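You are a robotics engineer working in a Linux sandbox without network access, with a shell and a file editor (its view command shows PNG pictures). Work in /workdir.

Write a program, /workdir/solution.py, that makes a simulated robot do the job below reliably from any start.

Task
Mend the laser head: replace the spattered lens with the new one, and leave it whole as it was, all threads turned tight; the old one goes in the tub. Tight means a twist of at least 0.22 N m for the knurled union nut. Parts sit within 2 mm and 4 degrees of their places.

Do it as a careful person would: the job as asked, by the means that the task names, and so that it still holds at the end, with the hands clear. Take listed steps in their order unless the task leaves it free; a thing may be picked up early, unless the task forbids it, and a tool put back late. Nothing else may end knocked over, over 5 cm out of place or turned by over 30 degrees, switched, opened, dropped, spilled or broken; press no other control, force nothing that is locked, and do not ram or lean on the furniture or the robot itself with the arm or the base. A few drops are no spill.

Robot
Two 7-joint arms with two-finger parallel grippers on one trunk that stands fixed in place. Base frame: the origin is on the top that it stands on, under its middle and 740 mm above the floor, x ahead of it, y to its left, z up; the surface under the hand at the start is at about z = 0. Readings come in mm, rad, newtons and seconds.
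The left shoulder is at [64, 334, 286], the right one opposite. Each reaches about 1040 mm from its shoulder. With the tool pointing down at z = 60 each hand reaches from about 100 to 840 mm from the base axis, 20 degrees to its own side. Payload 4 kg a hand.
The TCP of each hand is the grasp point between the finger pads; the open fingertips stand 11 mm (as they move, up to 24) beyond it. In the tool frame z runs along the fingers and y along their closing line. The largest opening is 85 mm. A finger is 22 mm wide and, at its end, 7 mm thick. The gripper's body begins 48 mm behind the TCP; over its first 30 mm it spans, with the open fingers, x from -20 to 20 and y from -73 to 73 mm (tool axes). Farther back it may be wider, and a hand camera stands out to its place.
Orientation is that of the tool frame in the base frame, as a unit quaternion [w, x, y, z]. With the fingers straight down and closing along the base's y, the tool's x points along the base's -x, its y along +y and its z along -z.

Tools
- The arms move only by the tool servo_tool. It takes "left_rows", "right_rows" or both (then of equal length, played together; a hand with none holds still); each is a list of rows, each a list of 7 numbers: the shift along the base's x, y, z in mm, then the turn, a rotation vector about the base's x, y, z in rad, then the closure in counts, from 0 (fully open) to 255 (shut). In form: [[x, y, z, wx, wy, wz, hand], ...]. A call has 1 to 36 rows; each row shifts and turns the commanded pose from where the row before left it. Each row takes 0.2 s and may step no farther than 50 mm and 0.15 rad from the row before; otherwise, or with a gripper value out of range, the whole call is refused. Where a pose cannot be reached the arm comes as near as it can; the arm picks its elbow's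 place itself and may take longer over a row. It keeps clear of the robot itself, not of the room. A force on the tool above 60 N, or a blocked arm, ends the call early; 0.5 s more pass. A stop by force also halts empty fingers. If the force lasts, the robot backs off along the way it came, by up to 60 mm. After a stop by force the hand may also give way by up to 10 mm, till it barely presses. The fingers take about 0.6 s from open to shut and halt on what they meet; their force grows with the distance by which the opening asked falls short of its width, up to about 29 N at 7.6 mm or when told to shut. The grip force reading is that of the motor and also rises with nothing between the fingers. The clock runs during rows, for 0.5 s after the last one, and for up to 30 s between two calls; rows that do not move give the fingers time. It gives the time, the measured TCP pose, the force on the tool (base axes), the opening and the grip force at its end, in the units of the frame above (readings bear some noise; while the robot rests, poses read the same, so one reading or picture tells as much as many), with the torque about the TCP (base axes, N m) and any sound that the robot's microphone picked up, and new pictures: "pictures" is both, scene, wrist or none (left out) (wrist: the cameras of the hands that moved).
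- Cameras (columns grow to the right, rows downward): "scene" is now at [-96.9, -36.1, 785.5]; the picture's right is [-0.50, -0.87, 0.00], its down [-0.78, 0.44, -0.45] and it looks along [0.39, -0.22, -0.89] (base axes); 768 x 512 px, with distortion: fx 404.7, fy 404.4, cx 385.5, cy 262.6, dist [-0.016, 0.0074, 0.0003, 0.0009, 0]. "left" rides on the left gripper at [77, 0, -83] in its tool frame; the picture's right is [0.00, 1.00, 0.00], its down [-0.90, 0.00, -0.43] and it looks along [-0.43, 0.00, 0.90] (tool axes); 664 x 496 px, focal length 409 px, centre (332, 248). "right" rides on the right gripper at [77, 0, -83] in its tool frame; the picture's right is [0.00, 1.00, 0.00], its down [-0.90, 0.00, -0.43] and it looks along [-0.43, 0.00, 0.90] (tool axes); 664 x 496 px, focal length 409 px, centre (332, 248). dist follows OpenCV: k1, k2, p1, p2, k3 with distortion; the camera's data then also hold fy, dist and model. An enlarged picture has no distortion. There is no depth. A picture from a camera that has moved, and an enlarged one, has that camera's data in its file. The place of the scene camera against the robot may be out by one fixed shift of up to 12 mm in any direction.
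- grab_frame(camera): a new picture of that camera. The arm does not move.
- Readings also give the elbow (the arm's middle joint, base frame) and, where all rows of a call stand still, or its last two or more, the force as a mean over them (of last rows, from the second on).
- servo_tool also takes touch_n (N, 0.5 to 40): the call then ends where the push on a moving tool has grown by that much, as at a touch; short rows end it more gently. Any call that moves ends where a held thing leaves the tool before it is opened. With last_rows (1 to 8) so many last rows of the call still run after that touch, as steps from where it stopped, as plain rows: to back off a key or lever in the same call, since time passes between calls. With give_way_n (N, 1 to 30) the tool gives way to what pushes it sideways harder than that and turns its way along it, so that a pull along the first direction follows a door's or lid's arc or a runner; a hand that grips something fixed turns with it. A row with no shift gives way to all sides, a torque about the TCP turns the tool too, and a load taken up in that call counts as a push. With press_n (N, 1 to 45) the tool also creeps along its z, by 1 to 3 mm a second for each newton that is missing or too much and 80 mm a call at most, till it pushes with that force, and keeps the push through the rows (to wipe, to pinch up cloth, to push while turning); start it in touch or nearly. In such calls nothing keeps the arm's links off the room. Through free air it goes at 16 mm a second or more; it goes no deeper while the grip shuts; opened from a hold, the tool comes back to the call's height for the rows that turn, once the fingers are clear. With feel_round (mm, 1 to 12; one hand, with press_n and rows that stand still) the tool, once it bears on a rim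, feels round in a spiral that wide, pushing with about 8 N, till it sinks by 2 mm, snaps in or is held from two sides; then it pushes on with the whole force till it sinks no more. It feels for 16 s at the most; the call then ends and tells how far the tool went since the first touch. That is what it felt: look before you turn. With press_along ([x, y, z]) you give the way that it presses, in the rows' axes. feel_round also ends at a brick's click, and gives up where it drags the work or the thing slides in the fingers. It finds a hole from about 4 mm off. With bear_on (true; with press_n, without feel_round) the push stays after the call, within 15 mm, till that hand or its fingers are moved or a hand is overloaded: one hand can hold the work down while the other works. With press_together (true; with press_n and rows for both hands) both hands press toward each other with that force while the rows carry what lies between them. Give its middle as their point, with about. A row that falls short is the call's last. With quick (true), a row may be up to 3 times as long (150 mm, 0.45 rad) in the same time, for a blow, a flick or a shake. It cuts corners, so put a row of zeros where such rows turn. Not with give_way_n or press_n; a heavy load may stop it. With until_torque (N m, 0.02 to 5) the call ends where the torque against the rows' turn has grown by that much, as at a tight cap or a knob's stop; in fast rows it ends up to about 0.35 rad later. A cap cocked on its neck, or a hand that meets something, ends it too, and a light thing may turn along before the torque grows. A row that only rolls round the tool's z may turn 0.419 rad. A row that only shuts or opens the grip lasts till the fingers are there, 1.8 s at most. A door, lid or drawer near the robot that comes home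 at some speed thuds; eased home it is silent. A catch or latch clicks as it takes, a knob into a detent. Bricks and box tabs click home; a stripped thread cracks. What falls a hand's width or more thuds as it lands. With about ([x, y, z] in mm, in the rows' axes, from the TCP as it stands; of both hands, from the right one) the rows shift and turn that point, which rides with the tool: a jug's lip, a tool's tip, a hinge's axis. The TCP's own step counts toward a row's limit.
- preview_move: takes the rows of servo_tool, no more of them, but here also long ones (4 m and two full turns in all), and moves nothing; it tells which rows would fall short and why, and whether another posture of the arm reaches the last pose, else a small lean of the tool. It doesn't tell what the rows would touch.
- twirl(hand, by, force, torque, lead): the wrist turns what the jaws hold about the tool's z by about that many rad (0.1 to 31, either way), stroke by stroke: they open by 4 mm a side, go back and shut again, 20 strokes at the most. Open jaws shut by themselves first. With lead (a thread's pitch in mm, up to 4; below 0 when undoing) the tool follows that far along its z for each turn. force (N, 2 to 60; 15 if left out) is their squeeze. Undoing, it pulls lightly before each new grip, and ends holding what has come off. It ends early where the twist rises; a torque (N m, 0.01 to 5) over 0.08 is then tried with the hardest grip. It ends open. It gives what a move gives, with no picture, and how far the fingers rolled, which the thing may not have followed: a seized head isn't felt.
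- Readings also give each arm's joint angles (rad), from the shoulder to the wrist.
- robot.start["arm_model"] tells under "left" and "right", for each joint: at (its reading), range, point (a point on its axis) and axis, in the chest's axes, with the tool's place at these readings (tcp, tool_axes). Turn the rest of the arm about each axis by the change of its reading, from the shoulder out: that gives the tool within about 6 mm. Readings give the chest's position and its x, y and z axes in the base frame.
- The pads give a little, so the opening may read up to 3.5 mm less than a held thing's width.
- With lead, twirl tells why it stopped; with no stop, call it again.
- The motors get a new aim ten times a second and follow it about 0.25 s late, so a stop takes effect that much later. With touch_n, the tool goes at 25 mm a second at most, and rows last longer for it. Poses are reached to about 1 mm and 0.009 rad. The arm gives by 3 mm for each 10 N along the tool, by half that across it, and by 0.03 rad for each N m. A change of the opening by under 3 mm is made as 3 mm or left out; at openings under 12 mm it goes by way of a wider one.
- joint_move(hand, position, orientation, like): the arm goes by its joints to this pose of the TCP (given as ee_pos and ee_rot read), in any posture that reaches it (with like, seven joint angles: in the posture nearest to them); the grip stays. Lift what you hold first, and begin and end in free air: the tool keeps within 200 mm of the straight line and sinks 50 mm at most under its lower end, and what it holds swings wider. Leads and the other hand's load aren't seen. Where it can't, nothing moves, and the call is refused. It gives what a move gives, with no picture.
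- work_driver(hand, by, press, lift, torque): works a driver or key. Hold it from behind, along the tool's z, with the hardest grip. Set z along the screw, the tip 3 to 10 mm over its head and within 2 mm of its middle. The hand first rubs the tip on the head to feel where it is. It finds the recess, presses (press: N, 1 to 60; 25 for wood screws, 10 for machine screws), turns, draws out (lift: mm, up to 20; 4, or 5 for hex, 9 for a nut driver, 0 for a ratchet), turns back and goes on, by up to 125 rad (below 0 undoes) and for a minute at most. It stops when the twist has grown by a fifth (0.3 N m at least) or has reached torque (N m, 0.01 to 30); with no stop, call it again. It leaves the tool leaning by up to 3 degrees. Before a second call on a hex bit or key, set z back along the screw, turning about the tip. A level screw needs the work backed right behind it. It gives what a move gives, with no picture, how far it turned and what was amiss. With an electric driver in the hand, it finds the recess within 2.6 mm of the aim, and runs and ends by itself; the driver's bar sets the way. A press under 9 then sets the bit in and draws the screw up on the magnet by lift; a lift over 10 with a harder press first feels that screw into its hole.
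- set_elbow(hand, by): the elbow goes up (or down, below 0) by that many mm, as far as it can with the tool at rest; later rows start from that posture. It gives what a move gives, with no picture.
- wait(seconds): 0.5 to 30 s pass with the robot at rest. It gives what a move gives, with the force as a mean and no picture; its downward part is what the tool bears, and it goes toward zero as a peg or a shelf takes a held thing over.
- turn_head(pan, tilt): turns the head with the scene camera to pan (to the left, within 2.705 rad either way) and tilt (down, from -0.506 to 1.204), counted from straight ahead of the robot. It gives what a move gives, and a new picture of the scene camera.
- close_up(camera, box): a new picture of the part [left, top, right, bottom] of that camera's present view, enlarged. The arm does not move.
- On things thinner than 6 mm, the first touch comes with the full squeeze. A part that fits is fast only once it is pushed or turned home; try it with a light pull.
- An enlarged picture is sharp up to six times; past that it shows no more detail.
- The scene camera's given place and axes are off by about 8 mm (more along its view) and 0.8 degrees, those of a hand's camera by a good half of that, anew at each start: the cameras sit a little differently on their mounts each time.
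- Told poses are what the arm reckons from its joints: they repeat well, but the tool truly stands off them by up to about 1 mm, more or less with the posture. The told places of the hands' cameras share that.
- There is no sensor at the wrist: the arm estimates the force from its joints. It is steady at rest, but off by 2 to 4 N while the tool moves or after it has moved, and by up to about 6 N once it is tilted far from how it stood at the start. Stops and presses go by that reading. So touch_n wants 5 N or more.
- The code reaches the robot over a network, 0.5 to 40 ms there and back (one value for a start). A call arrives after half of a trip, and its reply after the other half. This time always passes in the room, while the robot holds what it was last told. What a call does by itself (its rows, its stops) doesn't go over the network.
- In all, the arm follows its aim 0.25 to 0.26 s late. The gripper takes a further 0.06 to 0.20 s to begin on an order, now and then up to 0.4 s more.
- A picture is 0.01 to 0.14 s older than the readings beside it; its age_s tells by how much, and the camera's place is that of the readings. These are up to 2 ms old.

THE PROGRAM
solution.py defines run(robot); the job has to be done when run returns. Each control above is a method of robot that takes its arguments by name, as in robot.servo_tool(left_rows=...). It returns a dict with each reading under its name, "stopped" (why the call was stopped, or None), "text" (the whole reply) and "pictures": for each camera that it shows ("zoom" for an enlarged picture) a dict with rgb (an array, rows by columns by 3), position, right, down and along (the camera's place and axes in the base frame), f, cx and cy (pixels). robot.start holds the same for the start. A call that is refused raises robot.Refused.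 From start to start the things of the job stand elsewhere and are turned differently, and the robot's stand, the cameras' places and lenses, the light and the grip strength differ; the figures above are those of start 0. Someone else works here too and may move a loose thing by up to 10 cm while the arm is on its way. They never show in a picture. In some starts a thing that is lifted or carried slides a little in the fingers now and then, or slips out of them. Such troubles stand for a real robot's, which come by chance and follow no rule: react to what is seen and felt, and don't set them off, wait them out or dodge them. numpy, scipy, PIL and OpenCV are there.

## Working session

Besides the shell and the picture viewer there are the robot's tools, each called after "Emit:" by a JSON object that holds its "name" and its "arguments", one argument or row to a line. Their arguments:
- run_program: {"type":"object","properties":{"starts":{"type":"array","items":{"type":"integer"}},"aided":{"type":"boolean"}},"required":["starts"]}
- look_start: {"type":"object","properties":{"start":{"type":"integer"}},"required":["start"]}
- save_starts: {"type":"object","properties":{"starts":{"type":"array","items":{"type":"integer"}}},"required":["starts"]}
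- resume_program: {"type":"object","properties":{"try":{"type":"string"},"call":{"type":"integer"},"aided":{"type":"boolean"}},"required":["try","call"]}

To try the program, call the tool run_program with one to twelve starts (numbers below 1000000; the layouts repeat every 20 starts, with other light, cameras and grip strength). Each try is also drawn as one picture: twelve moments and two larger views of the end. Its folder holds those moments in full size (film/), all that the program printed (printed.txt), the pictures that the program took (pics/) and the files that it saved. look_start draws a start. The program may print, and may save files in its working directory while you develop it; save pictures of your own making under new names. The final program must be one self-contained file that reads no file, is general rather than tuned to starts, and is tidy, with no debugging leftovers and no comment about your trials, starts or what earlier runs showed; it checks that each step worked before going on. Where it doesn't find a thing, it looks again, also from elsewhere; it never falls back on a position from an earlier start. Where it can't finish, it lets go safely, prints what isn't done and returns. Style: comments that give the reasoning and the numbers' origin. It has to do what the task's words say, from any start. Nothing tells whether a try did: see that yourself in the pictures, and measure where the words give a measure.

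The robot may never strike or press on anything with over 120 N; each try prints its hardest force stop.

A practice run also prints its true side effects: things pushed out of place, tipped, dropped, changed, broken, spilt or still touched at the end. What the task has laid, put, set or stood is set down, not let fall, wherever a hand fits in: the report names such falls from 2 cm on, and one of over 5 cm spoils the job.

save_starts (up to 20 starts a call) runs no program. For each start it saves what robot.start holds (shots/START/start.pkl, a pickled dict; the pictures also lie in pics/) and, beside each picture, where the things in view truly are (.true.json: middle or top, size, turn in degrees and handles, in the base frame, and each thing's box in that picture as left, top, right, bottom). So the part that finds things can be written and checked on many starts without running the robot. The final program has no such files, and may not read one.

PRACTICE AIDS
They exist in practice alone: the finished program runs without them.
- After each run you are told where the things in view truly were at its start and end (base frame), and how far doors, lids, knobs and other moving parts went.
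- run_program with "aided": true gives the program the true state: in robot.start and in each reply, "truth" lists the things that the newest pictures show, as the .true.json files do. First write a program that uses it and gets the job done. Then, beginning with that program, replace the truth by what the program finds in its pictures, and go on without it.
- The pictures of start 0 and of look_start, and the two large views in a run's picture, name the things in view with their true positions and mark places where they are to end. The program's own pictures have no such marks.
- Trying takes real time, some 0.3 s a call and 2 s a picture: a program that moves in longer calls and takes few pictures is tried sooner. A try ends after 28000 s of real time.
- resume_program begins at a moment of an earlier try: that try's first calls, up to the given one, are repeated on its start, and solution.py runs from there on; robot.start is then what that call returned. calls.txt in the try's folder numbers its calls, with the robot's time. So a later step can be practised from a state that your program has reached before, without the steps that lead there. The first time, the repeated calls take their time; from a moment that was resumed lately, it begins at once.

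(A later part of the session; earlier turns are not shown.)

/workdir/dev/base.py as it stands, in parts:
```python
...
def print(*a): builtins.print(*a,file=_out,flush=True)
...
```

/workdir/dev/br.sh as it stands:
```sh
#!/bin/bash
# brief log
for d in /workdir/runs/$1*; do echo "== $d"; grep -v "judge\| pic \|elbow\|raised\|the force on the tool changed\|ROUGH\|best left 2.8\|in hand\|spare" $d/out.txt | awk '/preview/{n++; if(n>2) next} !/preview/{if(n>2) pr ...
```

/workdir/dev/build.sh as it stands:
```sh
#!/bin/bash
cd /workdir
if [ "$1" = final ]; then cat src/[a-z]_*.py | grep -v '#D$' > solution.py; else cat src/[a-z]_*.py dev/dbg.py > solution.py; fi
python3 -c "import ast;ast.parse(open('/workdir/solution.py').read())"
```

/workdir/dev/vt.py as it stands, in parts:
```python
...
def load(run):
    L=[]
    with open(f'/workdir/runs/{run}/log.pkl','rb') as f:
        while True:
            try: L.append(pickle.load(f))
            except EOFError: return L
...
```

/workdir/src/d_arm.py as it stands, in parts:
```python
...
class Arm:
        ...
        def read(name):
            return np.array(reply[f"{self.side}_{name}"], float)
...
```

```bash
cd /workdir; grep -H "twists" runs/061*/out.txt | cut -c6-170; grep -h "on head" runs/061*/out.txt | awk '{print $5,$6,$7,$8}' | sort | awk '{printf "%s; ", $0}'; echo; grep -h "calib" runs/061*/out.txt | cut -c1-120; dev/br.sh 061_start1050 | sed -n '/old\|spattered/,$p' | head -50
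```

```text
061_start1046/out.txt: 568.4 #363 twists [0.64 0.11 0.33 0.48] [ 1.2 -1.   3. ]
061_start1050/out.txt: 610.4 #388 twists [0.49 0.36] [ 0.7 -0.4  1.2]
061_start1051/out.txt: 558.3 #359 twists [0.35 0.36 0.42 0.33 0.44] [ 1.2 -0.2 -0.3]
061_start1052/out.txt: 619.6 #383 twists [0.74 0.51] [0.1 0.5 1.6]
061_start1053/out.txt: 577.7 #366 twists [0.43 0.53] [0.  3.3 0. ]
061_start1054/out.txt: 564.2 #359 twists [0.35 0.32 0.39 0.4 ] [1.3 0.5 2.6]
061_start1055/out.txt: 581.0 #364 twists [0.51 0.41] [-1.4  0.5 -1.7]
061_start1056/out.txt: 581.3 #359 twists [0.48 0.47] [ 1.9 -1.2 -0.1]
061_start1057/out.txt: 551.7 #348 twists [0.62 0.43] [-0.3 -0.8 -1.6]
061_start1058/out.txt: 568.9 #374 twists [0.56 0.32 0.53] [ 1.1 -0.6 -1.3]
061_start1059/out.txt: 608.9 #378 twists [0.67 0.27 0.34 0.27 0.21 0.76] [-2.4  1.8  0. ]
061_start1060/out.txt: 656.5 #421 twists [0.44 0.42] [ 1.3 -1.2  1.8]
new lens -0.06 [-0.3; new lens -0.15 [; new lens -0.17 [-1.1; new lens 0.0 [-0.8; new lens 0.05 [0.; new lens 0.09 [; new lens 0.18 [-1.6; new lens 0.23 [-0.7; new lens 0.28 [2.3; new lens 0.47 [0.7; new lens 0.56 [; new lens 0.87 [; new lens 3.07 [; new lens 3.27 [; new lens 3.33 [; new lens 4.02 [-1.4; new lens 4.81 [0.1; nozzle -0.01 [ 0.8; nozzle -0.04 [ 0.6; nozzle -0.04 [1.9 0.; nozzle -0.06 [ 1.; nozzle -0.2 [-2.2 -0.1; nozzle 0.02 [ 0.3; nozzle 0.04 [ 0.9; nozzle 0.18 [ 0.2; nozzle 0.21 [-0.7 1.2; nozzle 0.27 [ 1.; nozzle 0.3 [ 1.3; nozzle 0.37 [ 0.4; union nut 0.0 [-0.6; union nut 0.05 [; union nut 0.16 [; union nut 0.19 [-0.6; union nut 0.2 [; union nut 0.21 [-1.8; union nut 0.28 [; union nut 0.38 [; union nut 0.52 [1.2; union nut 0.59 [-0.7; union nut 1.13 [; union nut 1.16 [; 
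  23.0 #9 pic 1 calibrate
  26.7 #12 pic 2 calibrate
  30.3 #15 pic 3 calibrate
  34.1 #18 pic 4 calibrate
  35.7 #21 pic 5 calibrate
  39.4 #24 pic 6 calibrate
  43.0 #27 pic 7 calibrate
  46.7 #30 pic 8 calibrate
  46.7 #30 calib left [-14.62   0.86   5.2 ] [1.06 1.36 0.23] [224.5   49.13   0.  ] 0.39 0.86
  67.5 #36 pic 9 calibrate
  71.1 #39 pic 10 calibrate
  74.8 #42 pic 11 calibrate
  80.7 #46 pic 12 calibrate
  84.1 #50 pic 13 calibrate
  87.8 #53 pic 14 calibrate
  91.4 #56 pic 15 calibrate
  95.1 #59 pic 16 calibrate
  95.1 #59 calib right [-2.38  1.53  4.54] [ 8.95 -2.26 -1.05] [224.47  50.02   0.  ] 0.23 0.89
  22.7 #9 pic 1 calibrate
  26.4 #12 pic 2 calibrate
  30.1 #15 pic 3 calibrate
  33.8 #18 pic 4 calibrate
  35.5 #21 pic 5 calibrate
  39.2 #24 pic 6 calibrate
  42.9 #27 pic 7 calibrate
  46.6 #30 pic 8 calibrate
  46.6 #30 calib left [ 1.12 -7.07 -3.44] [0.77 6.93 5.01] [275.36  50.52   0.  ] 0.27 0.83
  66.5 #36 pic 9 calibrate
  70.2 #39 pic 10 calibrate
  73.9 #42 pic 11 calibrate
  80.2 #46 pic 12 calibrate
  81.9 #49 pic 13 calibrate
  85.6 #52 pic 14 calibrate
  89.2 #55 pic 15 calibrate
  93.0 #58 pic 16 calibrate
  93.0 #58 calib right [-3.05 -4.1  -2.58] [3.46 3.32 3.01] [274.53  50.26   0.  ] 0.28 0.82
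  22.8 #9 pic 1 calibrate
  26.4 #12 pic 2 calibrate
  30.1 #15 pic 3 calibrate
  33.8 #18 pic 4 calibrate
  35.4 #21 pic 5 calibrate
  39.1 #24 pic 6 calibrate
  42.8 #27 pic 7 calibrate
  46.5 #30 pic 8 calibrate
  46.5 #30 calib left [ 1.09 -1.69 -3.64] [-0.58 -0.27  0.65] [275.91  -0.29   0.  ] 0.47 0.85
  70.7 #37 pic 9 calibrate
  74.4 #40 pic 10 calibrate
  78.1 #43 pic 11 calibrate
  81.7 #46 pic 12 calibrate
  83.4 #49 pic 13 calibrate
  87.1 #52 pic 14 calibrate
  90.7 #55 pic 15 calibrate
  94.4 #58 pic 16 calibrate
  94.4 #58 calib right [-0.49  0.62  4.49] [ 7.2  -2.99 -1.06] [274.61  -0.18   0.  ] 0.26 0.88
  23.1 #9 pic 1 calibrate
  26.9 #12 pic 2 calibrate
  30.6 #15 pic 3 calibrate
  34.4 #18 pic 4 calibrate
  36.2 #21 pic 5 calibrate
  39.9 #24 pic 6 calibrate
  43.7 #27 pic 7 calibrate
  47.4 #30 pic 8 calibrate
  47.4 #30 calib left [-0.02  1.42  3.08] [13.82  4.99  1.92] [225.07  49.85   0.  ] 0.19 0.87
  70.5 #37 pic 9 calibrate
  74.3 #40 pic 10 calibrate
  78.0 #43 pic 11 calibrate
  81.7 #46 pic 12 calibrate
  83.5 #49 pic 13 calibrate
  87.2 #52 pic 14 calibrate
  90.9 #55 pic 15 calibrate
  97.1 #59 pic 16 calibrate
  97.1 #59 calib right [-2.69 -5.08  6.  ] [ 2.79 -4.09  0.16] [224.69  50.25   0.  ] 0.24 0.89
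  23.5 #9 pic 1 calibrate
  27.3 #12 pic 2 calibrate
  31.0 #15 pic 3 calibrate
  34.8 #18 pic 4 calibrate
  36.6 #21 pic 5 calibrate
  40.3 #24 pic 6 calibrate
  44.1 #27 pic 7 calibrate
  47.9 #30 pic 8 calibrate
  47.9 #30 calib left [-7.07  0.54 -1.21] [  0.97 -10.09  -4.66] [174.84  -0.11   0.  ] 0.52 0.85
  69.1 #36 pic 9 calibrate
  72.8 #39 pic 10 calibrate
  78.5 #43 pic 11 calibrate
  82.2 #46 pic 12 calibrate
  86.4 #50 pic 13 calibrate
  90.1 #53 pic 14 calibrate
  93.9 #56 pic 15 calibrate
  97.6 #59 pic 16 calibrate
  97.6 #59 calib right [-5.35  1.16  2.72] [ 1.24 -1.79 -1.17] [175.21   0.02   0.  ] 0.27 0.87
  24.2 #10 pic 1 calibrate
  27.9 #13 pic 2 calibrate
  33.6 #17 pic 3 calibrate
  39.2 #21 pic 4 calibrate
  43.5 #25 pic 5 calibrate
  47.2 #28 pic 6 calibrate
  50.8 #31 pic 7 calibrate
  54.5 #34 pic 8 calibrate
  54.5 #34 calib left [ 0.63  5.71 -1.81] [0.75 5.44 0.82] [225.37  99.77   0.  ] 0.45 0.88
  74.2 #40 pic 9 calibrate
  77.8 #43 pic 10 calibrate
  83.1 #47 pic 11 calibrate
  86.7 #50 pic 12 calibrate
  91.4 #54 pic 13 calibrate
  95.0 #57 pic 14 calibrate
  98.7 #60 pic 15 calibrate
 102.3 #63 pic 16 calibrate
 102.3 #63 calib right [-1.14 -1.32  0.59] [1.99 7.95 4.57] [225.26  99.9    0.  ] 0.47 0.86
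  23.1 #9 pic 1 calibrate
  26.8 #12 pic 2 calibrate
  30.5 #15 pic 3 calibrate
  34.2 #18 pic 4 calibrate
  35.9 #21 pic 5 calibrate
  39.6 #24 pic 6 calibrate
  43.2 #27 pic 7 calibrate
  46.9 #30 pic 8 calibrate
  46.9 #30 calib left [-2.62 -7.65  7.34] [1.74 4.17 4.65] [275.26 -49.75   0.  ] 0.23 0.75
  70.0 #37 pic 9 calibrate
  74.4 #40 pic 10 calibrate
  78.1 #43 pic 11 calibrate
  81.7 #46 pic 12 calibrate
  83.6 #49 pic 13 calibrate
  87.3 #52 pic 14 calibrate
  90.9 #55 pic 15 calibrate
  94.6 #58 pic 16 calibrate
  94.6 #58 calib right [-1.93 -0.99  5.08] [9.1  1.43 0.2 ] [273.7  -49.59   0.  ] 0.36 0.76
  23.2 #9 pic 1 calibrate
  26.9 #12 pic 2 calibrate
  30.6 #15 pic 3 calibrate
  34.3 #18 pic 4 calibrate
  36.0 #21 pic 5 calibrate
  39.8 #24 pic 6 calibrate
  43.5 #27 pic 7 calibrate
  47.2 #30 pic 8 calibrate
  47.2 #30 calib left [-6.61 -3.07  5.74] [ 9.39 -3.23 -0.71] [275.25 -50.01   0.  ] 0.2 0.86
  64.6 #36 pic 9 calibrate
  68.3 #39 pic 10 calibrate
  72.1 #42 pic 11 calibrate
  75.8 #45 pic 12 calibrate
  80.6 #49 pic 13 calibrate
  84.3 #52 pic 14 calibrate
  88.0 #55 pic 15 calibrate
  91.8 #58 pic 16 calibrate
  91.8 #58 calib right [-2.67 -3.46 -2.1 ] [ 5.07 -6.35 -1.93] [274.86 -49.39   0.  ] 0.19 0.81
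  22.8 #9 pic 1 calibrate
  26.5 #12 pic 2 calibrate
  30.1 #15 pic 3 calibrate
  33.8 #18 pic 4 calibrate
  35.5 #21 pic 5 calibrate
  39.2 #24 pic 6 calibrate
  42.9 #27 pic 7 calibrate
  46.5 #30 pic 8 calibrate
  46.5 #30 calib left [-3.74  2.27  0.36] [ 9.04 -0.11 -1.69] [224.62  50.58   0.  ] 0.29 0.85
  65.2 #36 pic 9 calibrate
  68.8 #39 pic 10 calibrate
  75.0 #43 pic 11 calibrate
  78.7 #46 pic 12 calibrate
  82.9 #50 pic 13 calibrate
  86.6 #53 pic 14 calibrate
  90.3 #56 pic 15 calibrate
  94.0 #59 pic 16 calibrate
  94.0 #59 calib right [ 3.03  4.33 -0.6 ] [-4.13  2.31  0.06] [224.77  49.88   0.  ] 0.26 0.87
  22.7 #9 pic 1 calibrate
  26.3 #12 pic 2 calibrate
  29.9 #15 pic 3 calibrate
  33.6 #18 pic 4 calibrate
  35.2 #21 pic 5 calibrate
  38.9 #24 pic 6 calibrate
  42.6 #27 pic 7 calibrate
  46.2 #30 pic 8 calibrate
  46.2 #30 calib left [-1.46  2.55  2.24] [ 7.29 -4.15 -2.9 ] [274.69  49.9    0.  ] 0.31 0.85
  64.0 #36 pic 9 calibrate
  67.6 #39 pic 10 calibrate
  73.4 #43 pic 11 calibrate
  77.1 #46 pic 12 calibrate
  81.1 #50 pic 13 calibrate
  84.8 #53 pic 14 calibrate
  88.4 #56 pic 15 calibrate
  92.0 #59 pic 16 calibrate
  92.0 #59 calib right [ 1.78  0.89 -5.43] [ 4.   -2.47 -0.92] [275.51  50.31   0.  ] 0.24 0.89
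  23.1 #9 pic 1 calibrate
  26.9 #12 pic 2 calibrate
  30.6 #15 pic 3 calibrate
  34.3 #18 pic 4 calibrate
  36.0 #21 pic 5 calibrate
  39.8 #24 pic 6 calibrate
  43.5 #27 pic 7 calibrate
  47.2 #30 pic 8 calibrate
  47.2 #30 calib left [-2.6  -0.54  5.61] [6.63 0.06 0.35] [275.16 -49.51   0.  ] 0.34 0.77
  65.6 #36 pic 9 calibrate
  69.4 #39 pic 10 calibrate
  73.1 #42 pic 11 calibrate
  76.8 #45 pic 12 calibrate
  80.7 #49 pic 13 calibrate
  84.4 #52 pic 14 calibrate
  88.1 #55 pic 15 calibrate
  91.8 #58 pic 16 calibrate
  91.8 #58 calib right [-3.08  1.25 -1.21] [-1.19  2.88  0.78] [275.16 -50.17   0.  ] 0.32 0.79
  23.5 #9 pic 1 calibrate
  27.2 #12 pic 2 calibrate
  31.0 #15 pic 3 calibrate
  34.7 #18 pic 4 calibrate
  36.5 #21 pic 5 calibrate
  40.2 #24 pic 6 calibrate
  44.0 #27 pic 7 calibrate
  47.8 #30 pic 8 calibrate
  47.8 #30 calib left [ 1.96  1.   -1.27] [-1.67 -2.44 -1.73] [ 275.78 -101.25    0.  ] 0.34 0.82
  71.2 #37 pic 9 calibrate
  75.0 #40 pic 10 calibrate
  78.7 #43 pic 11 calibrate
  82.5 #46 pic 12 calibrate
  84.2 #49 pic 13 calibrate
  88.0 #52 pic 14 calibrate
  93.1 #56 pic 15 calibrate
  99.7 #60 pic 16 calibrate
  99.7 #60 calib right [1.01 2.95 3.37] [ 0.2  -3.56 -2.45] [274.84 -99.84   0.  ] 0.22 0.81
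  93.0 #58 STEP load None ['spattered lens', 'nozzle', 'union nut'] [] right [ 1.4  0.4  0.5  1.7 -0.2  1.1 -2.2]
 100.8 #62 best left 15.76 [281.52  44.37 126.23] 0.1 [-0.4   0.4  -0.83] 23
 110.1 #66 close [282.   44.1 126.1] 54.1 [0.5 0.8 1.7] [ 0.02 -0.21  0.35]
 130.0 #74 tip [275.7  49.7 143.9] [1.6 0.7 0.3]
 135.9 #80 close [275.   50.5 144.3] 52.8 [ 0.6 -2.3 -0.1] [-0.11  0.12  0.07]
 156.7 #90 close [274.8  50.5 144.7] 53.6 [ 0.3 -3.  -0.7] [-0.04 -0.02 -0.14]
 177.5 #100 close [275.5  50.4 144.8] 54.1 [-0.2 -1.   0.6] [-0.43  0.05  0.08]
 198.1 #110 close [274.7  50.6 144.4] 53.6 [ 0.9 -1.7  1. ] [-0.08  0.22 -0.03]
 218.9 #120 close [275.1  50.6 144.4] 53.1 [ 0.2 -1.3 -0.2] [-0.2   0.13  0.04]
 239.8 #130 close [274.8  50.4 144.6] 53.6 [-0.7 -1.9  0.4] [-0.28  0.09  0.01]
 260.5 #140 close [275.1  50.8 144.6] 54.1 [-0.8 -1.5  0.1] [-0.19 -0.04  0.18]
 261.4 #141 pull 3.1 [ 0.3  1.3 -1.1] 54.1
 264.8 #145 GRIP union nut c [275.85  51.4  144.48] tilt 1.45 sure 0.9
 267.4 #146 STEP load union nut ['spattered lens', 'nozzle'] [] left [ 0.5  0.2 -0.5  1.8  0.1  1.1  2.3]
 267.4 #147 GRIP union nut c [276.02  50.47 229.78] tilt 1.77 sure 0.87
 267.4 #148 best left -11.23 [370.07 224.22  42.84] 0.34 [ 0.03 -0.01 -1.  ] 77
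 278.3 #153 GRIP union nut c [369.77 224.69  29.46] tilt 0.3 sure 0.98
 281.7 #155 set down union nut [370. 224.   0.] [-0.  0.  1.] -0.44
 283.9 #158 SEE union nut c [370.04 224.19  17.12] tilt 0.51 sure 0.9
 283.9 #158 STEP load None ['spattered lens', 'nozzle'] [] left [ 0.3  0.4 -0.   2.2  0.   0.5 -0.3]
 285.3 #160 best left 2.12 [275.36  50.52 158.19] -0.12 [ 0.  0. -1.] 18
 288.6 #162 SEE nozzle c [274.97  50.87 149.12] tilt 0.23 sure 0.84
 295.6 #166 STEP load nozzle ['spattered lens'] [] left [ 0.6  0.3 -0.3  2.   0.1  0.9  0. ]
 295.6 #167 GRIP nozzle c [274.69  50.8  170.55] tilt 0.42 sure 0.88
 295.6 #168 best left -6.98 [313.75 328.09  48.75] 0.02 [-0.01 -0.01 -1.  ] 82
 303.7 #173 GRIP nozzle c [313.92 328.07  51.21] tilt 0.63 sure 0.84
 306.9 #175 set down nozzle [314. 328.   0.] [0. 0. 1.] 0.31
 309.6 #178 SEE nozzle c [314.02 327.78  40.92] tilt 0.4 sure 0.84
 309.6 #178 STEP load None ['spattered lens'] [] left [ 0.1  0.2  0.1  2.4 -0.   0.6  0. ]
 311.0 #180 best left 20.12 [275.36  50.52 127.66] -0.12 [ 0.  0. -1.] 117
 313.9 #182 SEE spattered lens c [275.43  50.86 106.6 ] tilt 0.11 sure 0.93
 319.7 #186 STEP load spattered lens [] [] left [ 0.7  0.4 -0.3  2.   0.2  0.8 -0. ]
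 322.0 #189 tub (array([ 277., -135.]), np.float64(1.5707963267948966))
 322.0 #190 GRIP spattered lens c [ 273.5  -129.41  149.25] tilt 0.42 sure 0.96
 322.0 #191 best left 7.29 [ 276.13 -134.43   32.45] 0.62 [ 0. -0. -1.] 13
 327.5 #196 GRIP spattered lens c [ 277.22 -134.96   23.21] tilt 0.31 sure 0.96
 330.5 #198 set down spattered lens [ 277. -135.    4.] [-0. -0.  1.] 0.41
 332.9 #201 SEE spattered lens c [ 277.27 -135.08   11.72] tilt 0.28 sure 0.97
 332.9 #201 STEP load None [] [] left [ 1.   0.7 -0.2  1.6  0.2  0.8 -0.7]
 333.9 #203 best left 2.14 [136.73  88.57  28.07] -0.01 [-0.01 -0.   -1.  ] 16
 337.6 #207 SEE new lens c [134.75  89.15   7.59] tilt 0.19 sure 0.99
 342.0 #210 SETBACK the fingers did not close on the new lens
 345.0 #212 STEP load None [] ['new lens'] left [ 1.   0.4 -0.3  2.4  0.4  0.3 -0.3]
 353.6 #222 best left 7.47 [ 86.23 118.89 130.  ] -0.8 [ 0.  0. -1.] 1
 357.8 #224 INSPECT new lens c [ 86.92 118.02   7.88] tilt 0.23 sure 0.97
 357.8 #224 STEP load None [] [] left [ 1.   0.1 -0.4  2.5  0.1  0.6  0.7]
 370.9 #229 best right 2.19 [ 86.86 118.07  29.04] 0.13 [ 0. -0. -1.] 17
 380.2 #233 SEE new lens c [ 86.02 117.46   7.33] tilt 0.21 sure 0.97
 386.9 #237 STEP load new lens [] [] right [ 1.4  0.7 -0.2  1.8  0.2  0.6 -0.1]
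 386.9 #238 GRIP new lens c [ 85.93 118.18  27.81] tilt 0.4 sure 0.93
```

```bash
cd /workdir; python3 - <<'EOF'
import glob,re,numpy as np
rows=[]
for f in sorted(glob.glob('runs/0[3-6]*/out.txt')):
    T=[np.array(m.split(),float) for m in re.findall(r'twists \[([^\]]*)\]',open(f).read())]
    if T: rows.append((f[5:-8],T))
print(len(rows))
n=[sum(len(t) for t in T) for _,T in rows]; print(np.bincount(n))
for r,T in sorted(rows,key=lambda r:-sum(len(t) for t in r[1]))[:12]: print(r,[list(map(float,t)) for t in T])
a=np.concatenate([T[-1] for _,T in rows]); print(np.percentile(a,[5,25,50,75,95]))
EOF
grep -h "finger_force" -r runs/061*/printed.txt | head -2; sed -n 1,3p runs/061_start1046/calls.txt
```

```text
97
[ 0  0 37 22 11  9  8  5  2  0  0  0  0  0  0  0  1  1  1]
040_start1016 [[0.03, 0.05, 0.02, 0.01, -0.05, -0.0, 0.03, 0.02, 0.07, 0.03, 0.03, 0.02, 0.01, -0.02], [0.45, 0.28, 0.35, 0.83]]
056_start17 [[-0.08, 0.02, 0.09, 0.01, 0.05, 0.02, 0.04, 0.09, 0.1, 0.06, 0.08, 0.02, 0.07, 0.03], [0.32, 0.59, 0.82]]
044_start1026 [[-0.02, 0.09, -0.03, 0.13, 0.16, 0.04, 0.09, 0.08, 0.13, 0.0, -0.08, 0.02, 0.08, 0.09], [0.43, 0.67]]
049_start15 [[-0.06, 0.15, 0.15, 0.1, 0.29, 0.29, 0.39, 0.49]]
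057_start18 [[0.02, 0.12, 0.2, 0.15, 0.33, 0.33, 0.51, 0.4]]
039_start14 [[0.27, 0.34, 0.35, 0.32, 0.26, 0.41, 0.4]]
040_start1018 [[0.13, 0.24, 0.27, 0.32, 0.36, 0.62, 0.76]]
056_start0 [[0.28, 0.16, 0.34, 0.33, 0.32, 0.85, 0.53]]
057_start6 [[0.18, 0.23, 0.34, 0.36, 0.23, 0.28, 0.37]]
058_start34 [[0.2, 0.2, 0.25, 0.32, 0.35, 0.42, 0.79]]
033_start1001 [[0.24, 0.3, 0.35, 0.3, 0.7, 0.83]]
040_start1013 [[0.14, 0.15, 0.31, 0.34, 0.91, 0.9]]
[0.16 0.31 0.39 0.51 0.82]
1 7.1 s servo_tool
2 13.8 s servo_tool
3 13.8 s grab_frame
```

```bash
cd /workdir; dev/build.sh final; cmp solution.py /tmp/final_v10.py && echo same; awk 'length>120' solution.py; grep -n -i "dbg\|#D$\|truth\|open(\|pickle\|import os\|trial\|earlier\|\bruns\?\b\|start [0-9]" solution.py | cut -c1-140; python3 - <<'EOF'
import ast,collections
t=ast.parse(open('/workdir/solution.py').read())
use=collections.Counter([n.id for n in ast.walk(t) if isinstance(n,ast.Name) and isinstance(n.ctx,ast.Load)]+[n.attr for n in ast.walk(t) if isinstance(n,ast.Attribute) and isinstance(n.ctx,ast.Load)])
defs=[n.name for n in ast.walk(t) if isinstance(n,(ast.FunctionDef,ast.ClassDef))]+[n.id for n in ast.walk(t) if isinstance(n,ast.Name) and isinstance(n.ctx,ast.Store)]+[n.attr for n in ast.walk(t) if isinstance(n,ast.Attribute) and isinstance(n.ctx,ast.Store)]
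print('unused:',sorted({d for d in defs if not use[d]}))
EOF
```

```text
same
1792:def run(robot):
unused: ['_', 'run']
```

Emit:
{"name": "run_program", "arguments": {
  "starts": [1061,1062,1063,1064,1065,1066,1067,1068,1069,1070,1071,1072],
  "aided": false
}}

```text
start 1061: the program ran to its end; ended at 559 s after 354 calls; force stops 0; side effects: none; picture: runs/062_start1061/film.png
truly, at the start (base frame, mm): new lens middle [216.0, 90.0, 13.0], turned -174.0 degrees; welding nozzle middle [275.0, 50.0, 150.0], turned -90.0 degrees; knurled union nut middle [275.0, 50.0, 114.0], turned -90.0 degrees; used tub top [275.0, -135.0, 4.0], turned -90.0 degrees
truly, at the end (base frame, mm): welding nozzle middle [276.0, 50.0, 150.0], turned -71.0 degrees; knurled union nut middle [275.0, 50.0, 114.0], turned 58.0 degrees; spattered lens middle [277.0, -135.0, 12.0], turned -58.0 degrees; used tub top [275.0, -135.0, 4.0], turned -90.0 degrees
The laser head is mended.

start 1062: the program ran to its end; ended at 577 s after 371 calls; force stops 0; side effects: none; picture: runs/062_start1062/film.png
truly, at the start (base frame, mm): new lens middle [196.0, 92.0, 8.0], turned 169.0 degrees; welding nozzle middle [275.0, 50.0, 150.0], turned -90.0 degrees; knurled union nut middle [275.0, 50.0, 114.0], turned -90.0 degrees; used tub top [275.0, -135.0, 4.0], turned -90.0 degrees; tub middle [275.0, -135.0, 16.0], turned -90.0 degrees; laser head leaflet middle [608.0, 76.0, 133.0], turned -109.0 degrees; optics pad middle [270.0, 220.0, 3.0], turned -90.0 degrees
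truly, at the end (base frame, mm): welding nozzle middle [275.0, 50.0, 150.0], turned -87.0 degrees; knurled union nut middle [275.0, 50.0, 114.0], turned 43.0 degrees; spattered lens middle [276.0, -135.0, 12.0], turned -60.0 degrees; used tub top [275.0, -135.0, 4.0], turned -90.0 degrees
The laser head is mended.

start 1063: the program ran to its end; ended at 585 s after 369 calls; force stops 0; side effects: none; picture: runs/062_start1063/film.png
truly, at the start (base frame, mm): new lens middle [198.0, 261.0, 14.0], turned -21.0 degrees; welding nozzle middle [275.0, 100.0, 150.0], turned -90.0 degrees; knurled union nut middle [275.0, 100.0, 114.0], turned -90.0 degrees; used tub top [275.0, -85.0, 4.0], turned -90.0 degrees; tub middle [275.0, -85.0, 16.0], turned -90.0 degrees; laser head leaflet middle [486.0, 160.0, 133.0], turned -86.0 degrees
truly, at the end (base frame, mm): welding nozzle middle [276.0, 100.0, 150.0], turned -90.0 degrees; knurled union nut middle [275.0, 100.0, 114.0], turned 65.0 degrees; spattered lens middle [277.0, -86.0, 12.0], turned -75.0 degrees; used tub top [275.0, -85.0, 4.0], turned -90.0 degrees
The laser head is mended.

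start 1064: the program ran to its end; ended at 632 s after 403 calls; force stops 0; side effects: none; picture: runs/062_start1064/film.png
truly, at the start (base frame, mm): new lens middle [157.0, 242.0, 11.0], turned -123.0 degrees; welding nozzle middle [275.0, 50.0, 150.0], turned -90.0 degrees; knurled union nut middle [275.0, 50.0, 114.0], turned -90.0 degrees; used tub top [275.0, -135.0, 4.0], turned -90.0 degrees; laser head leaflet middle [557.0, 70.0, 133.0], turned -106.0 degrees
truly, at the end (base frame, mm): welding nozzle middle [274.0, 50.0, 150.0], turned -83.0 degrees; knurled union nut middle [275.0, 50.0, 114.0], turned 50.0 degrees; spattered lens middle [276.0, -135.0, 12.0], turned -60.0 degrees; used tub top [275.0, -135.0, 4.0], turned -90.0 degrees
The laser head is mended.

start 1065: the program ran to its end; ended at 565 s after 358 calls; force stops 0; side effects: none; picture: runs/062_start1065/film.png
truly, at the start (base frame, mm): new lens middle [373.0, 184.0, 8.0], turned 127.0 degrees; welding nozzle middle [275.0, 50.0, 150.0], turned -90.0 degrees; knurled union nut middle [275.0, 50.0, 114.0], turned -90.0 degrees; used tub top [275.0, -135.0, 4.0], turned -90.0 degrees; tub middle [275.0, -135.0, 16.0], turned -90.0 degrees; laser head leaflet middle [619.0, 43.0, 133.0], turned -79.0 degrees; optics pad middle [270.0, 220.0, 3.0], turned -90.0 degrees
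truly, at the end (base frame, mm): welding nozzle middle [276.0, 50.0, 150.0], turned -72.0 degrees; knurled union nut middle [275.0, 50.0, 114.0], turned 70.0 degrees; spattered lens middle [276.0, -135.0, 12.0], turned -60.0 degrees; used tub top [275.0, -135.0, 4.0], turned -90.0 degrees
The laser head is mended.

start 1066: the program ran to its end; ended at 593 s after 376 calls; force stops 0; side effects: none; picture: runs/062_start1066/film.png
truly, at the start (base frame, mm): new lens middle [132.0, 145.0, 8.0], turned -140.0 degrees; welding nozzle middle [225.0, 50.0, 150.0], turned -90.0 degrees; knurled union nut middle [225.0, 50.0, 114.0], turned -90.0 degrees; used tub top [225.0, -135.0, 4.0], turned -90.0 degrees; laser head leaflet middle [442.0, 131.0, 133.0], turned -105.0 degrees; tub middle [225.0, -135.0, 16.0], turned -90.0 degrees; optics pad middle [220.0, 220.0, 3.0], turned -90.0 degrees
truly, at the end (base frame, mm): welding nozzle middle [225.0, 49.0, 150.0], turned -141.0 degrees; knurled union nut middle [225.0, 50.0, 114.0], turned 65.0 degrees; spattered lens middle [226.0, -135.0, 12.0], turned -60.0 degrees; used tub top [225.0, -135.0, 4.0], turned -90.0 degrees
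The laser head is mended.

start 1067: the program ran to its end; ended at 597 s after 383 calls; force stops 0; side effects: none; picture: runs/062_start1067/film.png
truly, at the start (base frame, mm): new lens middle [88.0, 59.0, 8.0], turned 79.0 degrees; welding nozzle middle [225.0, 100.0, 150.0], turned -90.0 degrees; knurled union nut middle [225.0, 100.0, 114.0], turned -90.0 degrees; used tub top [225.0, -85.0, 4.0], turned -90.0 degrees; laser head leaflet middle [428.0, 220.0, 133.0], turned -95.0 degrees; optics pad middle [220.0, 270.0, 3.0], turned -90.0 degrees
truly, at the end (base frame, mm): welding nozzle middle [225.0, 100.0, 150.0], turned -90.0 degrees; knurled union nut middle [225.0, 100.0, 114.0], turned 30.0 degrees; spattered lens middle [227.0, -85.0, 12.0], turned -59.0 degrees; used tub top [225.0, -85.0, 4.0], turned -90.0 degrees
The laser head is mended.

start 1068: the program ran to its end; ended at 694 s after 439 calls; force stops 0; side effects: none; picture: runs/062_start1068/film.png
truly, at the start (base frame, mm): new lens middle [84.0, 176.0, 8.0], turned 100.0 degrees; welding nozzle middle [175.0, 0.0, 150.0], turned -90.0 degrees; knurled union nut middle [175.0, 0.0, 114.0], turned -90.0 degrees; used tub top [175.0, -185.0, 4.0], turned -90.0 degrees; laser head leaflet middle [421.0, 115.0, 133.0], turned -79.0 degrees; tub middle [175.0, -185.0, 16.0], turned -90.0 degrees; optics pad middle [170.0, 170.0, 3.0], turned -90.0 degrees
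truly, at the end (base frame, mm): welding nozzle middle [175.0, 0.0, 150.0], turned -98.0 degrees; knurled union nut middle [175.0, 0.0, 114.0], turned 60.0 degrees; spattered lens middle [176.0, -185.0, 12.0], turned -51.0 degrees; used tub top [175.0, -185.0, 4.0], turned -90.0 degrees
Looking for it, as the union nut slipped out of the fingers.
Looking for it, as the spattered lens slipped out of the fingers.
The laser head is mended.

start 1069: the program ran to its end; ended at 1296 s after 808 calls; force stops 0; side effects: none; picture: runs/062_start1069/film.png
truly, at the start (base frame, mm): new lens middle [285.0, -34.0, 8.0], turned 55.0 degrees; welding nozzle middle [275.0, 50.0, 150.0], turned -90.0 degrees; knurled union nut middle [275.0, 50.0, 114.0], turned -90.0 degrees; used tub top [275.0, -135.0, 4.0], turned -90.0 degrees; laser head leaflet middle [478.0, 21.0, 133.0], turned -92.0 degrees; tub middle [275.0, -135.0, 16.0], turned -90.0 degrees; optics pad middle [270.0, 220.0, 3.0], turned -90.0 degrees
truly, at the end (base frame, mm): welding nozzle middle [276.0, 50.0, 150.0], turned -83.0 degrees; knurled union nut middle [275.0, 50.0, 114.0], turned 9.0 degrees; spattered lens middle [276.0, -136.0, 12.0], turned -60.0 degrees; used tub top [275.0, -135.0, 4.0], turned -90.0 degrees
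Looking for it, as the union nut slipped out of the fingers.
Once more, as no grip had room at the union nut.
Once more, as no grip had room at the union nut.
Once more, as no grip had room at the union nut.
Once more, as no grip had room at the union nut.
Once more, as no grip had room at the union nut.
Once more, as no grip had room at the union nut.
Once more, as no grip had room at the union nut.
Once more, as the spattered lens seemed to have been moved.
Once more, as the left arm did not get where it should.
Once more, as the left arm did not get where it should.
Once more, as the left arm did not get where it should.
Once more, as the left arm did not get where it should.
Once more, as no grip had room at the union nut.
Once more, as no grip had room at the union nut.
The laser head is mended.

start 1070: the program ran to its end; ended at 659 s after 437 calls; force stops 0; side effects: none; picture: runs/062_start1070/film.png
truly, at the start (base frame, mm): new lens middle [136.0, 88.0, 8.0], turned -116.0 degrees; welding nozzle middle [275.0, 50.0, 150.0], turned -90.0 degrees; knurled union nut middle [275.0, 50.0, 114.0], turned -90.0 degrees; used tub top [275.0, -135.0, 4.0], turned -90.0 degrees; laser head leaflet middle [498.0, -56.0, 133.0], turned -77.0 degrees; tub middle [275.0, -135.0, 16.0], turned -90.0 degrees; optics pad middle [270.0, 220.0, 3.0], turned -90.0 degrees
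truly, at the end (base frame, mm): welding nozzle middle [275.0, 50.0, 150.0], turned -80.0 degrees; knurled union nut middle [275.0, 50.0, 114.0], turned 40.0 degrees; spattered lens middle [276.0, -134.0, 12.0], turned -53.0 degrees; used tub top [275.0, -135.0, 4.0], turned -90.0 degrees
Once more, as the new lens is not where it should be.
Looking for it, as the new lens slipped out of the fingers.
Looking for it, as the nozzle slipped out of the fingers.
The laser head is mended.

start 1071: the program ran to its end; ended at 705 s after 478 calls; force stops 0; side effects: none; picture: runs/062_start1071/film.png
truly, at the start (base frame, mm): new lens middle [160.0, -103.0, 8.0], turned -92.0 degrees; welding nozzle middle [275.0, 0.0, 150.0], turned -90.0 degrees; knurled union nut middle [275.0, 0.0, 114.0], turned -90.0 degrees; used tub top [275.0, -185.0, 4.0], turned -90.0 degrees; laser head leaflet middle [579.0, 47.0, 133.0], turned -79.0 degrees; optics pad middle [270.0, 170.0, 3.0], turned -90.0 degrees
truly, at the end (base frame, mm): welding nozzle middle [275.0, 0.0, 150.0], turned -155.0 degrees; knurled union nut middle [275.0, 0.0, 114.0], turned 60.0 degrees; spattered lens middle [276.0, -185.0, 12.0], turned -60.0 degrees; used tub top [275.0, -185.0, 4.0], turned -90.0 degrees
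Looking for it, as the nozzle slipped out of the fingers.
Looking for it, as the union nut slipped out of the fingers.
The laser head is mended.

start 1072: the program ran to its end; ended at 561 s after 360 calls; force stops 0; side effects: none; picture: runs/062_start1072/film.png
truly, at the start (base frame, mm): new lens middle [191.0, -19.0, 14.0], turned -151.0 degrees; welding nozzle middle [225.0, 50.0, 150.0], turned -90.0 degrees; knurled union nut middle [225.0, 50.0, 114.0], turned -90.0 degrees; used tub top [225.0, -135.0, 4.0], turned -90.0 degrees; laser head leaflet middle [421.0, 113.0, 133.0], turned -97.0 degrees; optics pad middle [220.0, 220.0, 3.0], turned -90.0 degrees; tub middle [225.0, -135.0, 16.0], turned -90.0 degrees
truly, at the end (base frame, mm): welding nozzle middle [225.0, 49.0, 150.0], turned -95.0 degrees; knurled union nut middle [225.0, 50.0, 114.0], turned 61.0 degrees; spattered lens middle [227.0, -136.0, 12.0], turned -60.0 degrees; used tub top [225.0, -135.0, 4.0], turned -90.0 degrees
The laser head is mended.
```

View /workdir/runs/062_start1069/film.png

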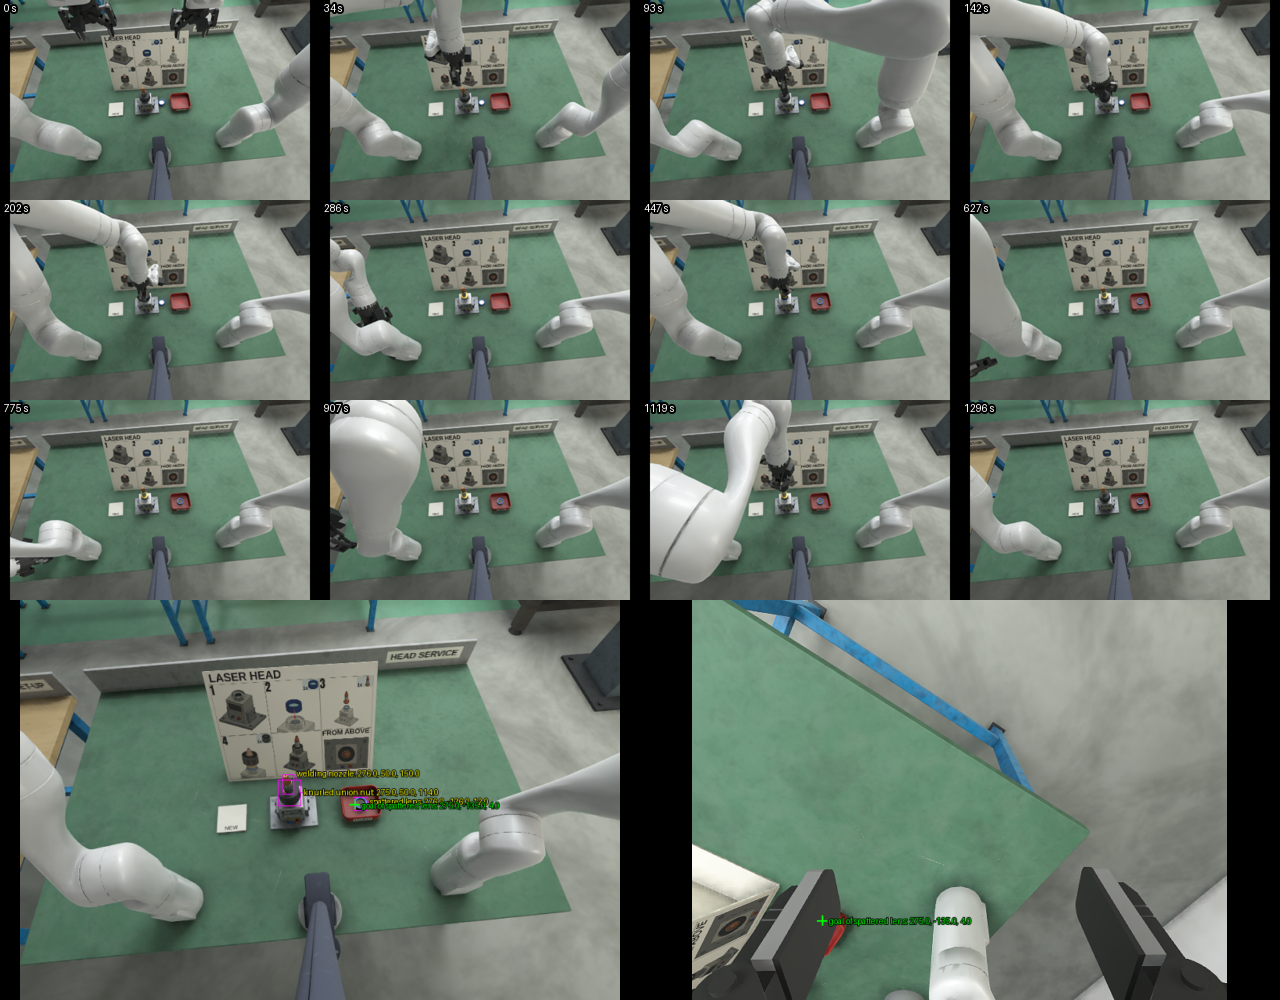

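```bash
cd /workdir; ls runs/062_start1069/pics/*.png | sed 's|.*/||; s|.png||' | tr '\n' ' '
```

```text
000_left 000_right 000_scene 005_scene 008_left 012_left 016_left 019_left 023_left 026_zoom 030_zoom 033_zoom 037_zoom 045_right 048_right 053_right 057_right 061_zoom 065_zoom 068_zoom 072_zoom 175_zoom 177_zoom 184_left 194_zoom 198_zoom 204_zoom 209_zoom 220_right 228_zoom 232_zoom 238_zoom 243_zoom 246_left 249_zoom 255_zoom 259_zoom 266_left 267_zoom 270_left 273_zoom 279_zoom 283_left 285_zoom 290_zoom 294_zoom 296_zoom 302_zoom 303_zoom 307_left 309_zoom 314_zoom 318_zoom 320_zoom 326_zoom 327_zoom 345_left 352_left 358_zoom 362_zoom 366_left 381_left 385_zoom 390_zoom 394_zoom 398_left 414_left 418_zoom 422_zoom 427_zoom 431_left 447_left 452_zoom 456_zoom 460_zoom 465_left 477_left 481_zoom 485_zoom 490_zoom 494_left 506_left 510_zoom 514_zoom 518_zoom 522_left 534_left 538_zoom 542_zoom 546_left 551_left 555_zoom 559_zoom 563_zoom 573_right 580_zoom 585_zoom 631_left 635_zoom 639_zoom 643_zoom 647_left 660_left 664_zoom 668_zoom 672_zoom 676_left 689_left 694_zoom 698_zoom 703_left 705_zoom 710_zoom 711_zoom 714_left 717_zoom 723_zoom 727_left 729_zoom 734_zoom 735_zoom 742_left 745_zoom 750_zoom 755_left 757_zoom 762_zoom 767_zoom 769_zoom 775_zoom 842_zoom 859_zoom 863_left 864_zoom 
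```

```bash
cd /workdir; python3 -c "
import cv2, numpy as np, json
d='runs/062_start1069/pics/'
N='184_left 352_left 362_zoom 381_left 414_left 447_left 477_left 506_left 534_left 551_left 631_left 660_left 689_left 703_left 714_left 727_left'.split()
ims=[]
for n in N:
    i=cv2.resize(cv2.imread(d+n+'.png'),(415,310)); j=json.load(open(d+n+'.json'))
    cv2.putText(i,n+' '+str(np.round(j['position']).astype(int)),(4,18),0,0.55,(0,255,255),2); ims.append(i)
cv2.imwrite('/tmp/m.png',np.vstack([np.hstack(ims[k:k+4]) for k in range(0,16,4)]))
"
```

```text
(no output)
```

View /tmp/m.png

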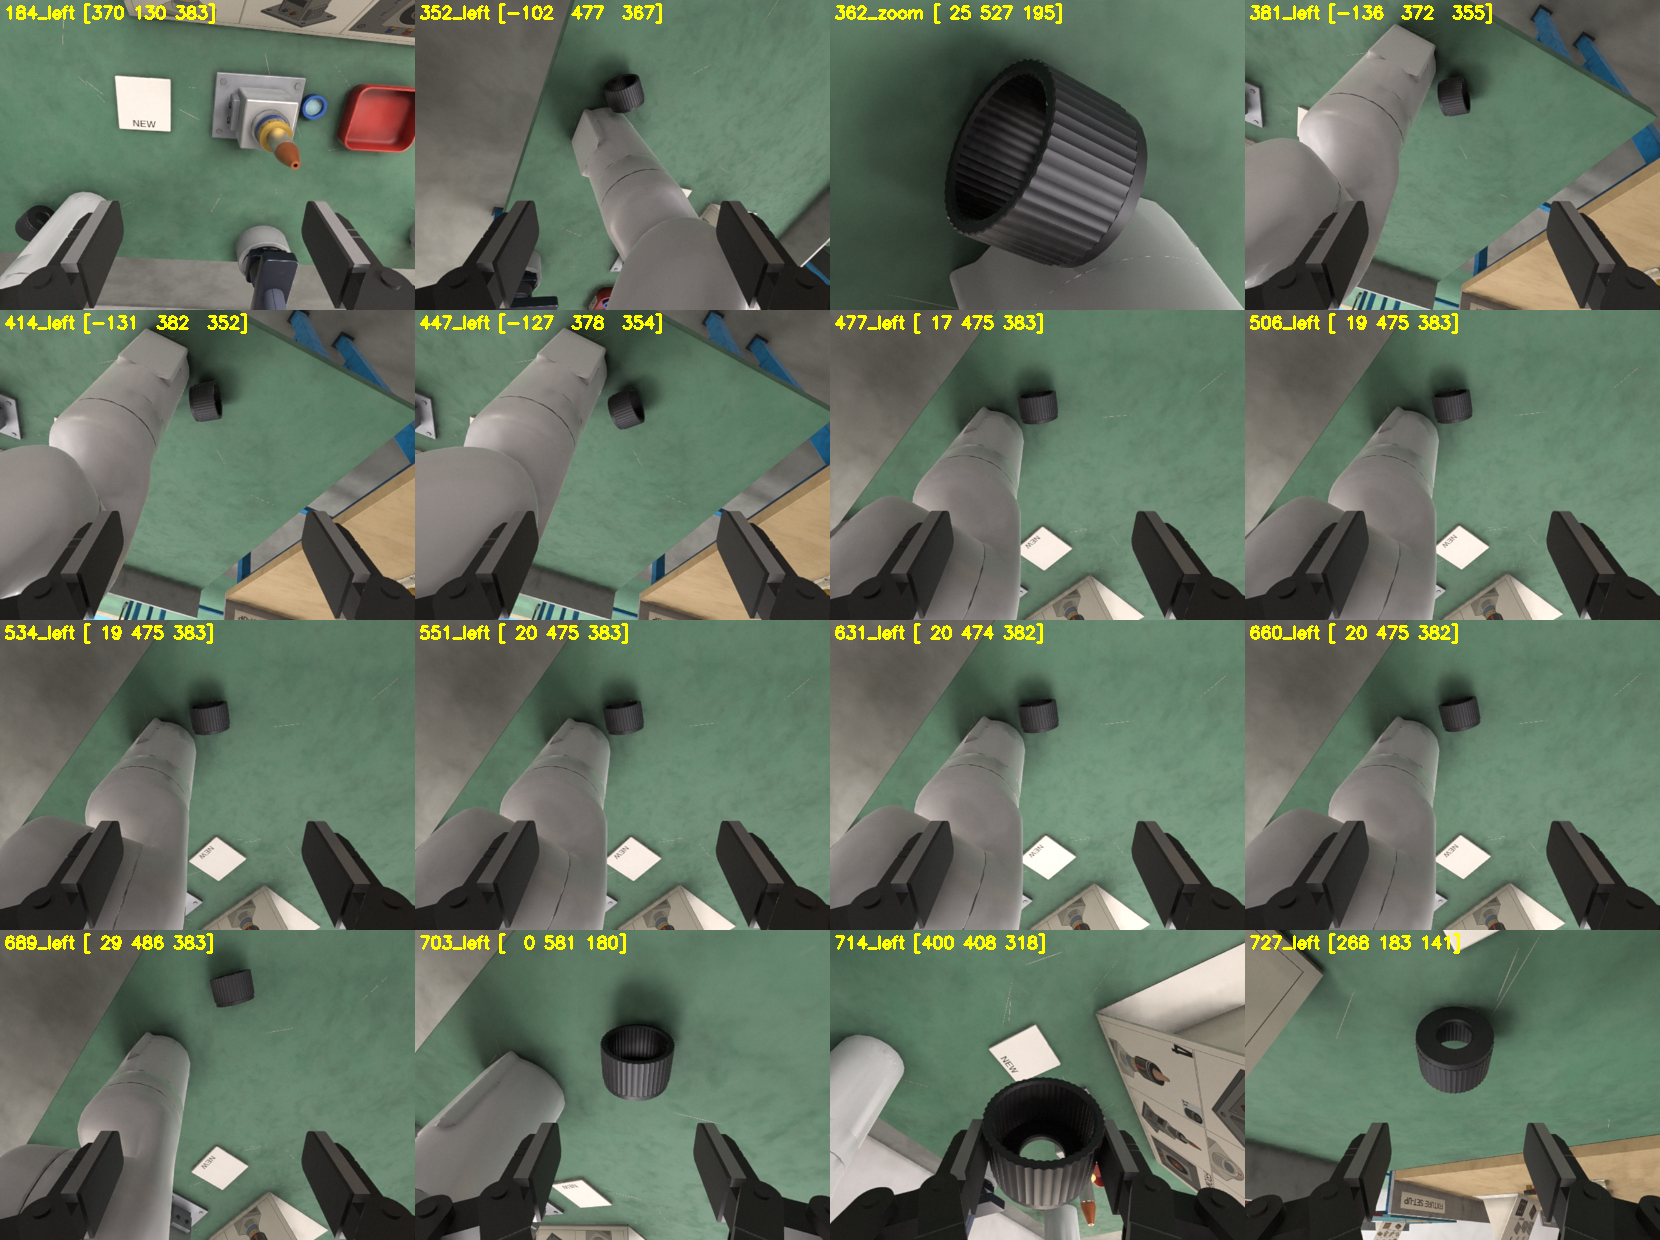

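```bash
cd /workdir; dev/build.sh
```

```text
(no output)
```

Emit:
{"name": "run_program", "arguments": {
  "starts": [1069],
  "aided": true
}}

```text
start 1069: the program ran to its end; ended at 577 s after 369 calls; force stops 0; side effects: none; picture: runs/063_start1069/film.png
truly, at the start (base frame, mm): new lens middle [285.0, -34.0, 8.0], turned 55.0 degrees; welding nozzle middle [275.0, 50.0, 150.0], turned -90.0 degrees; knurled union nut middle [275.0, 50.0, 114.0], turned -90.0 degrees; used tub top [275.0, -135.0, 4.0], turned -90.0 degrees; laser head leaflet middle [478.0, 21.0, 133.0], turned -92.0 degrees; tub middle [275.0, -135.0, 16.0], turned -90.0 degrees; optics pad middle [270.0, 220.0, 3.0], turned -90.0 degrees
truly, at the end (base frame, mm): welding nozzle middle [276.0, 50.0, 150.0], turned -87.0 degrees; knurled union nut middle [275.0, 50.0, 114.0], turned 52.0 degrees; spattered lens middle [277.0, -135.0, 12.0], turned -53.0 degrees; used tub top [275.0, -135.0, 4.0], turned -90.0 degrees
The laser head is mended.
```

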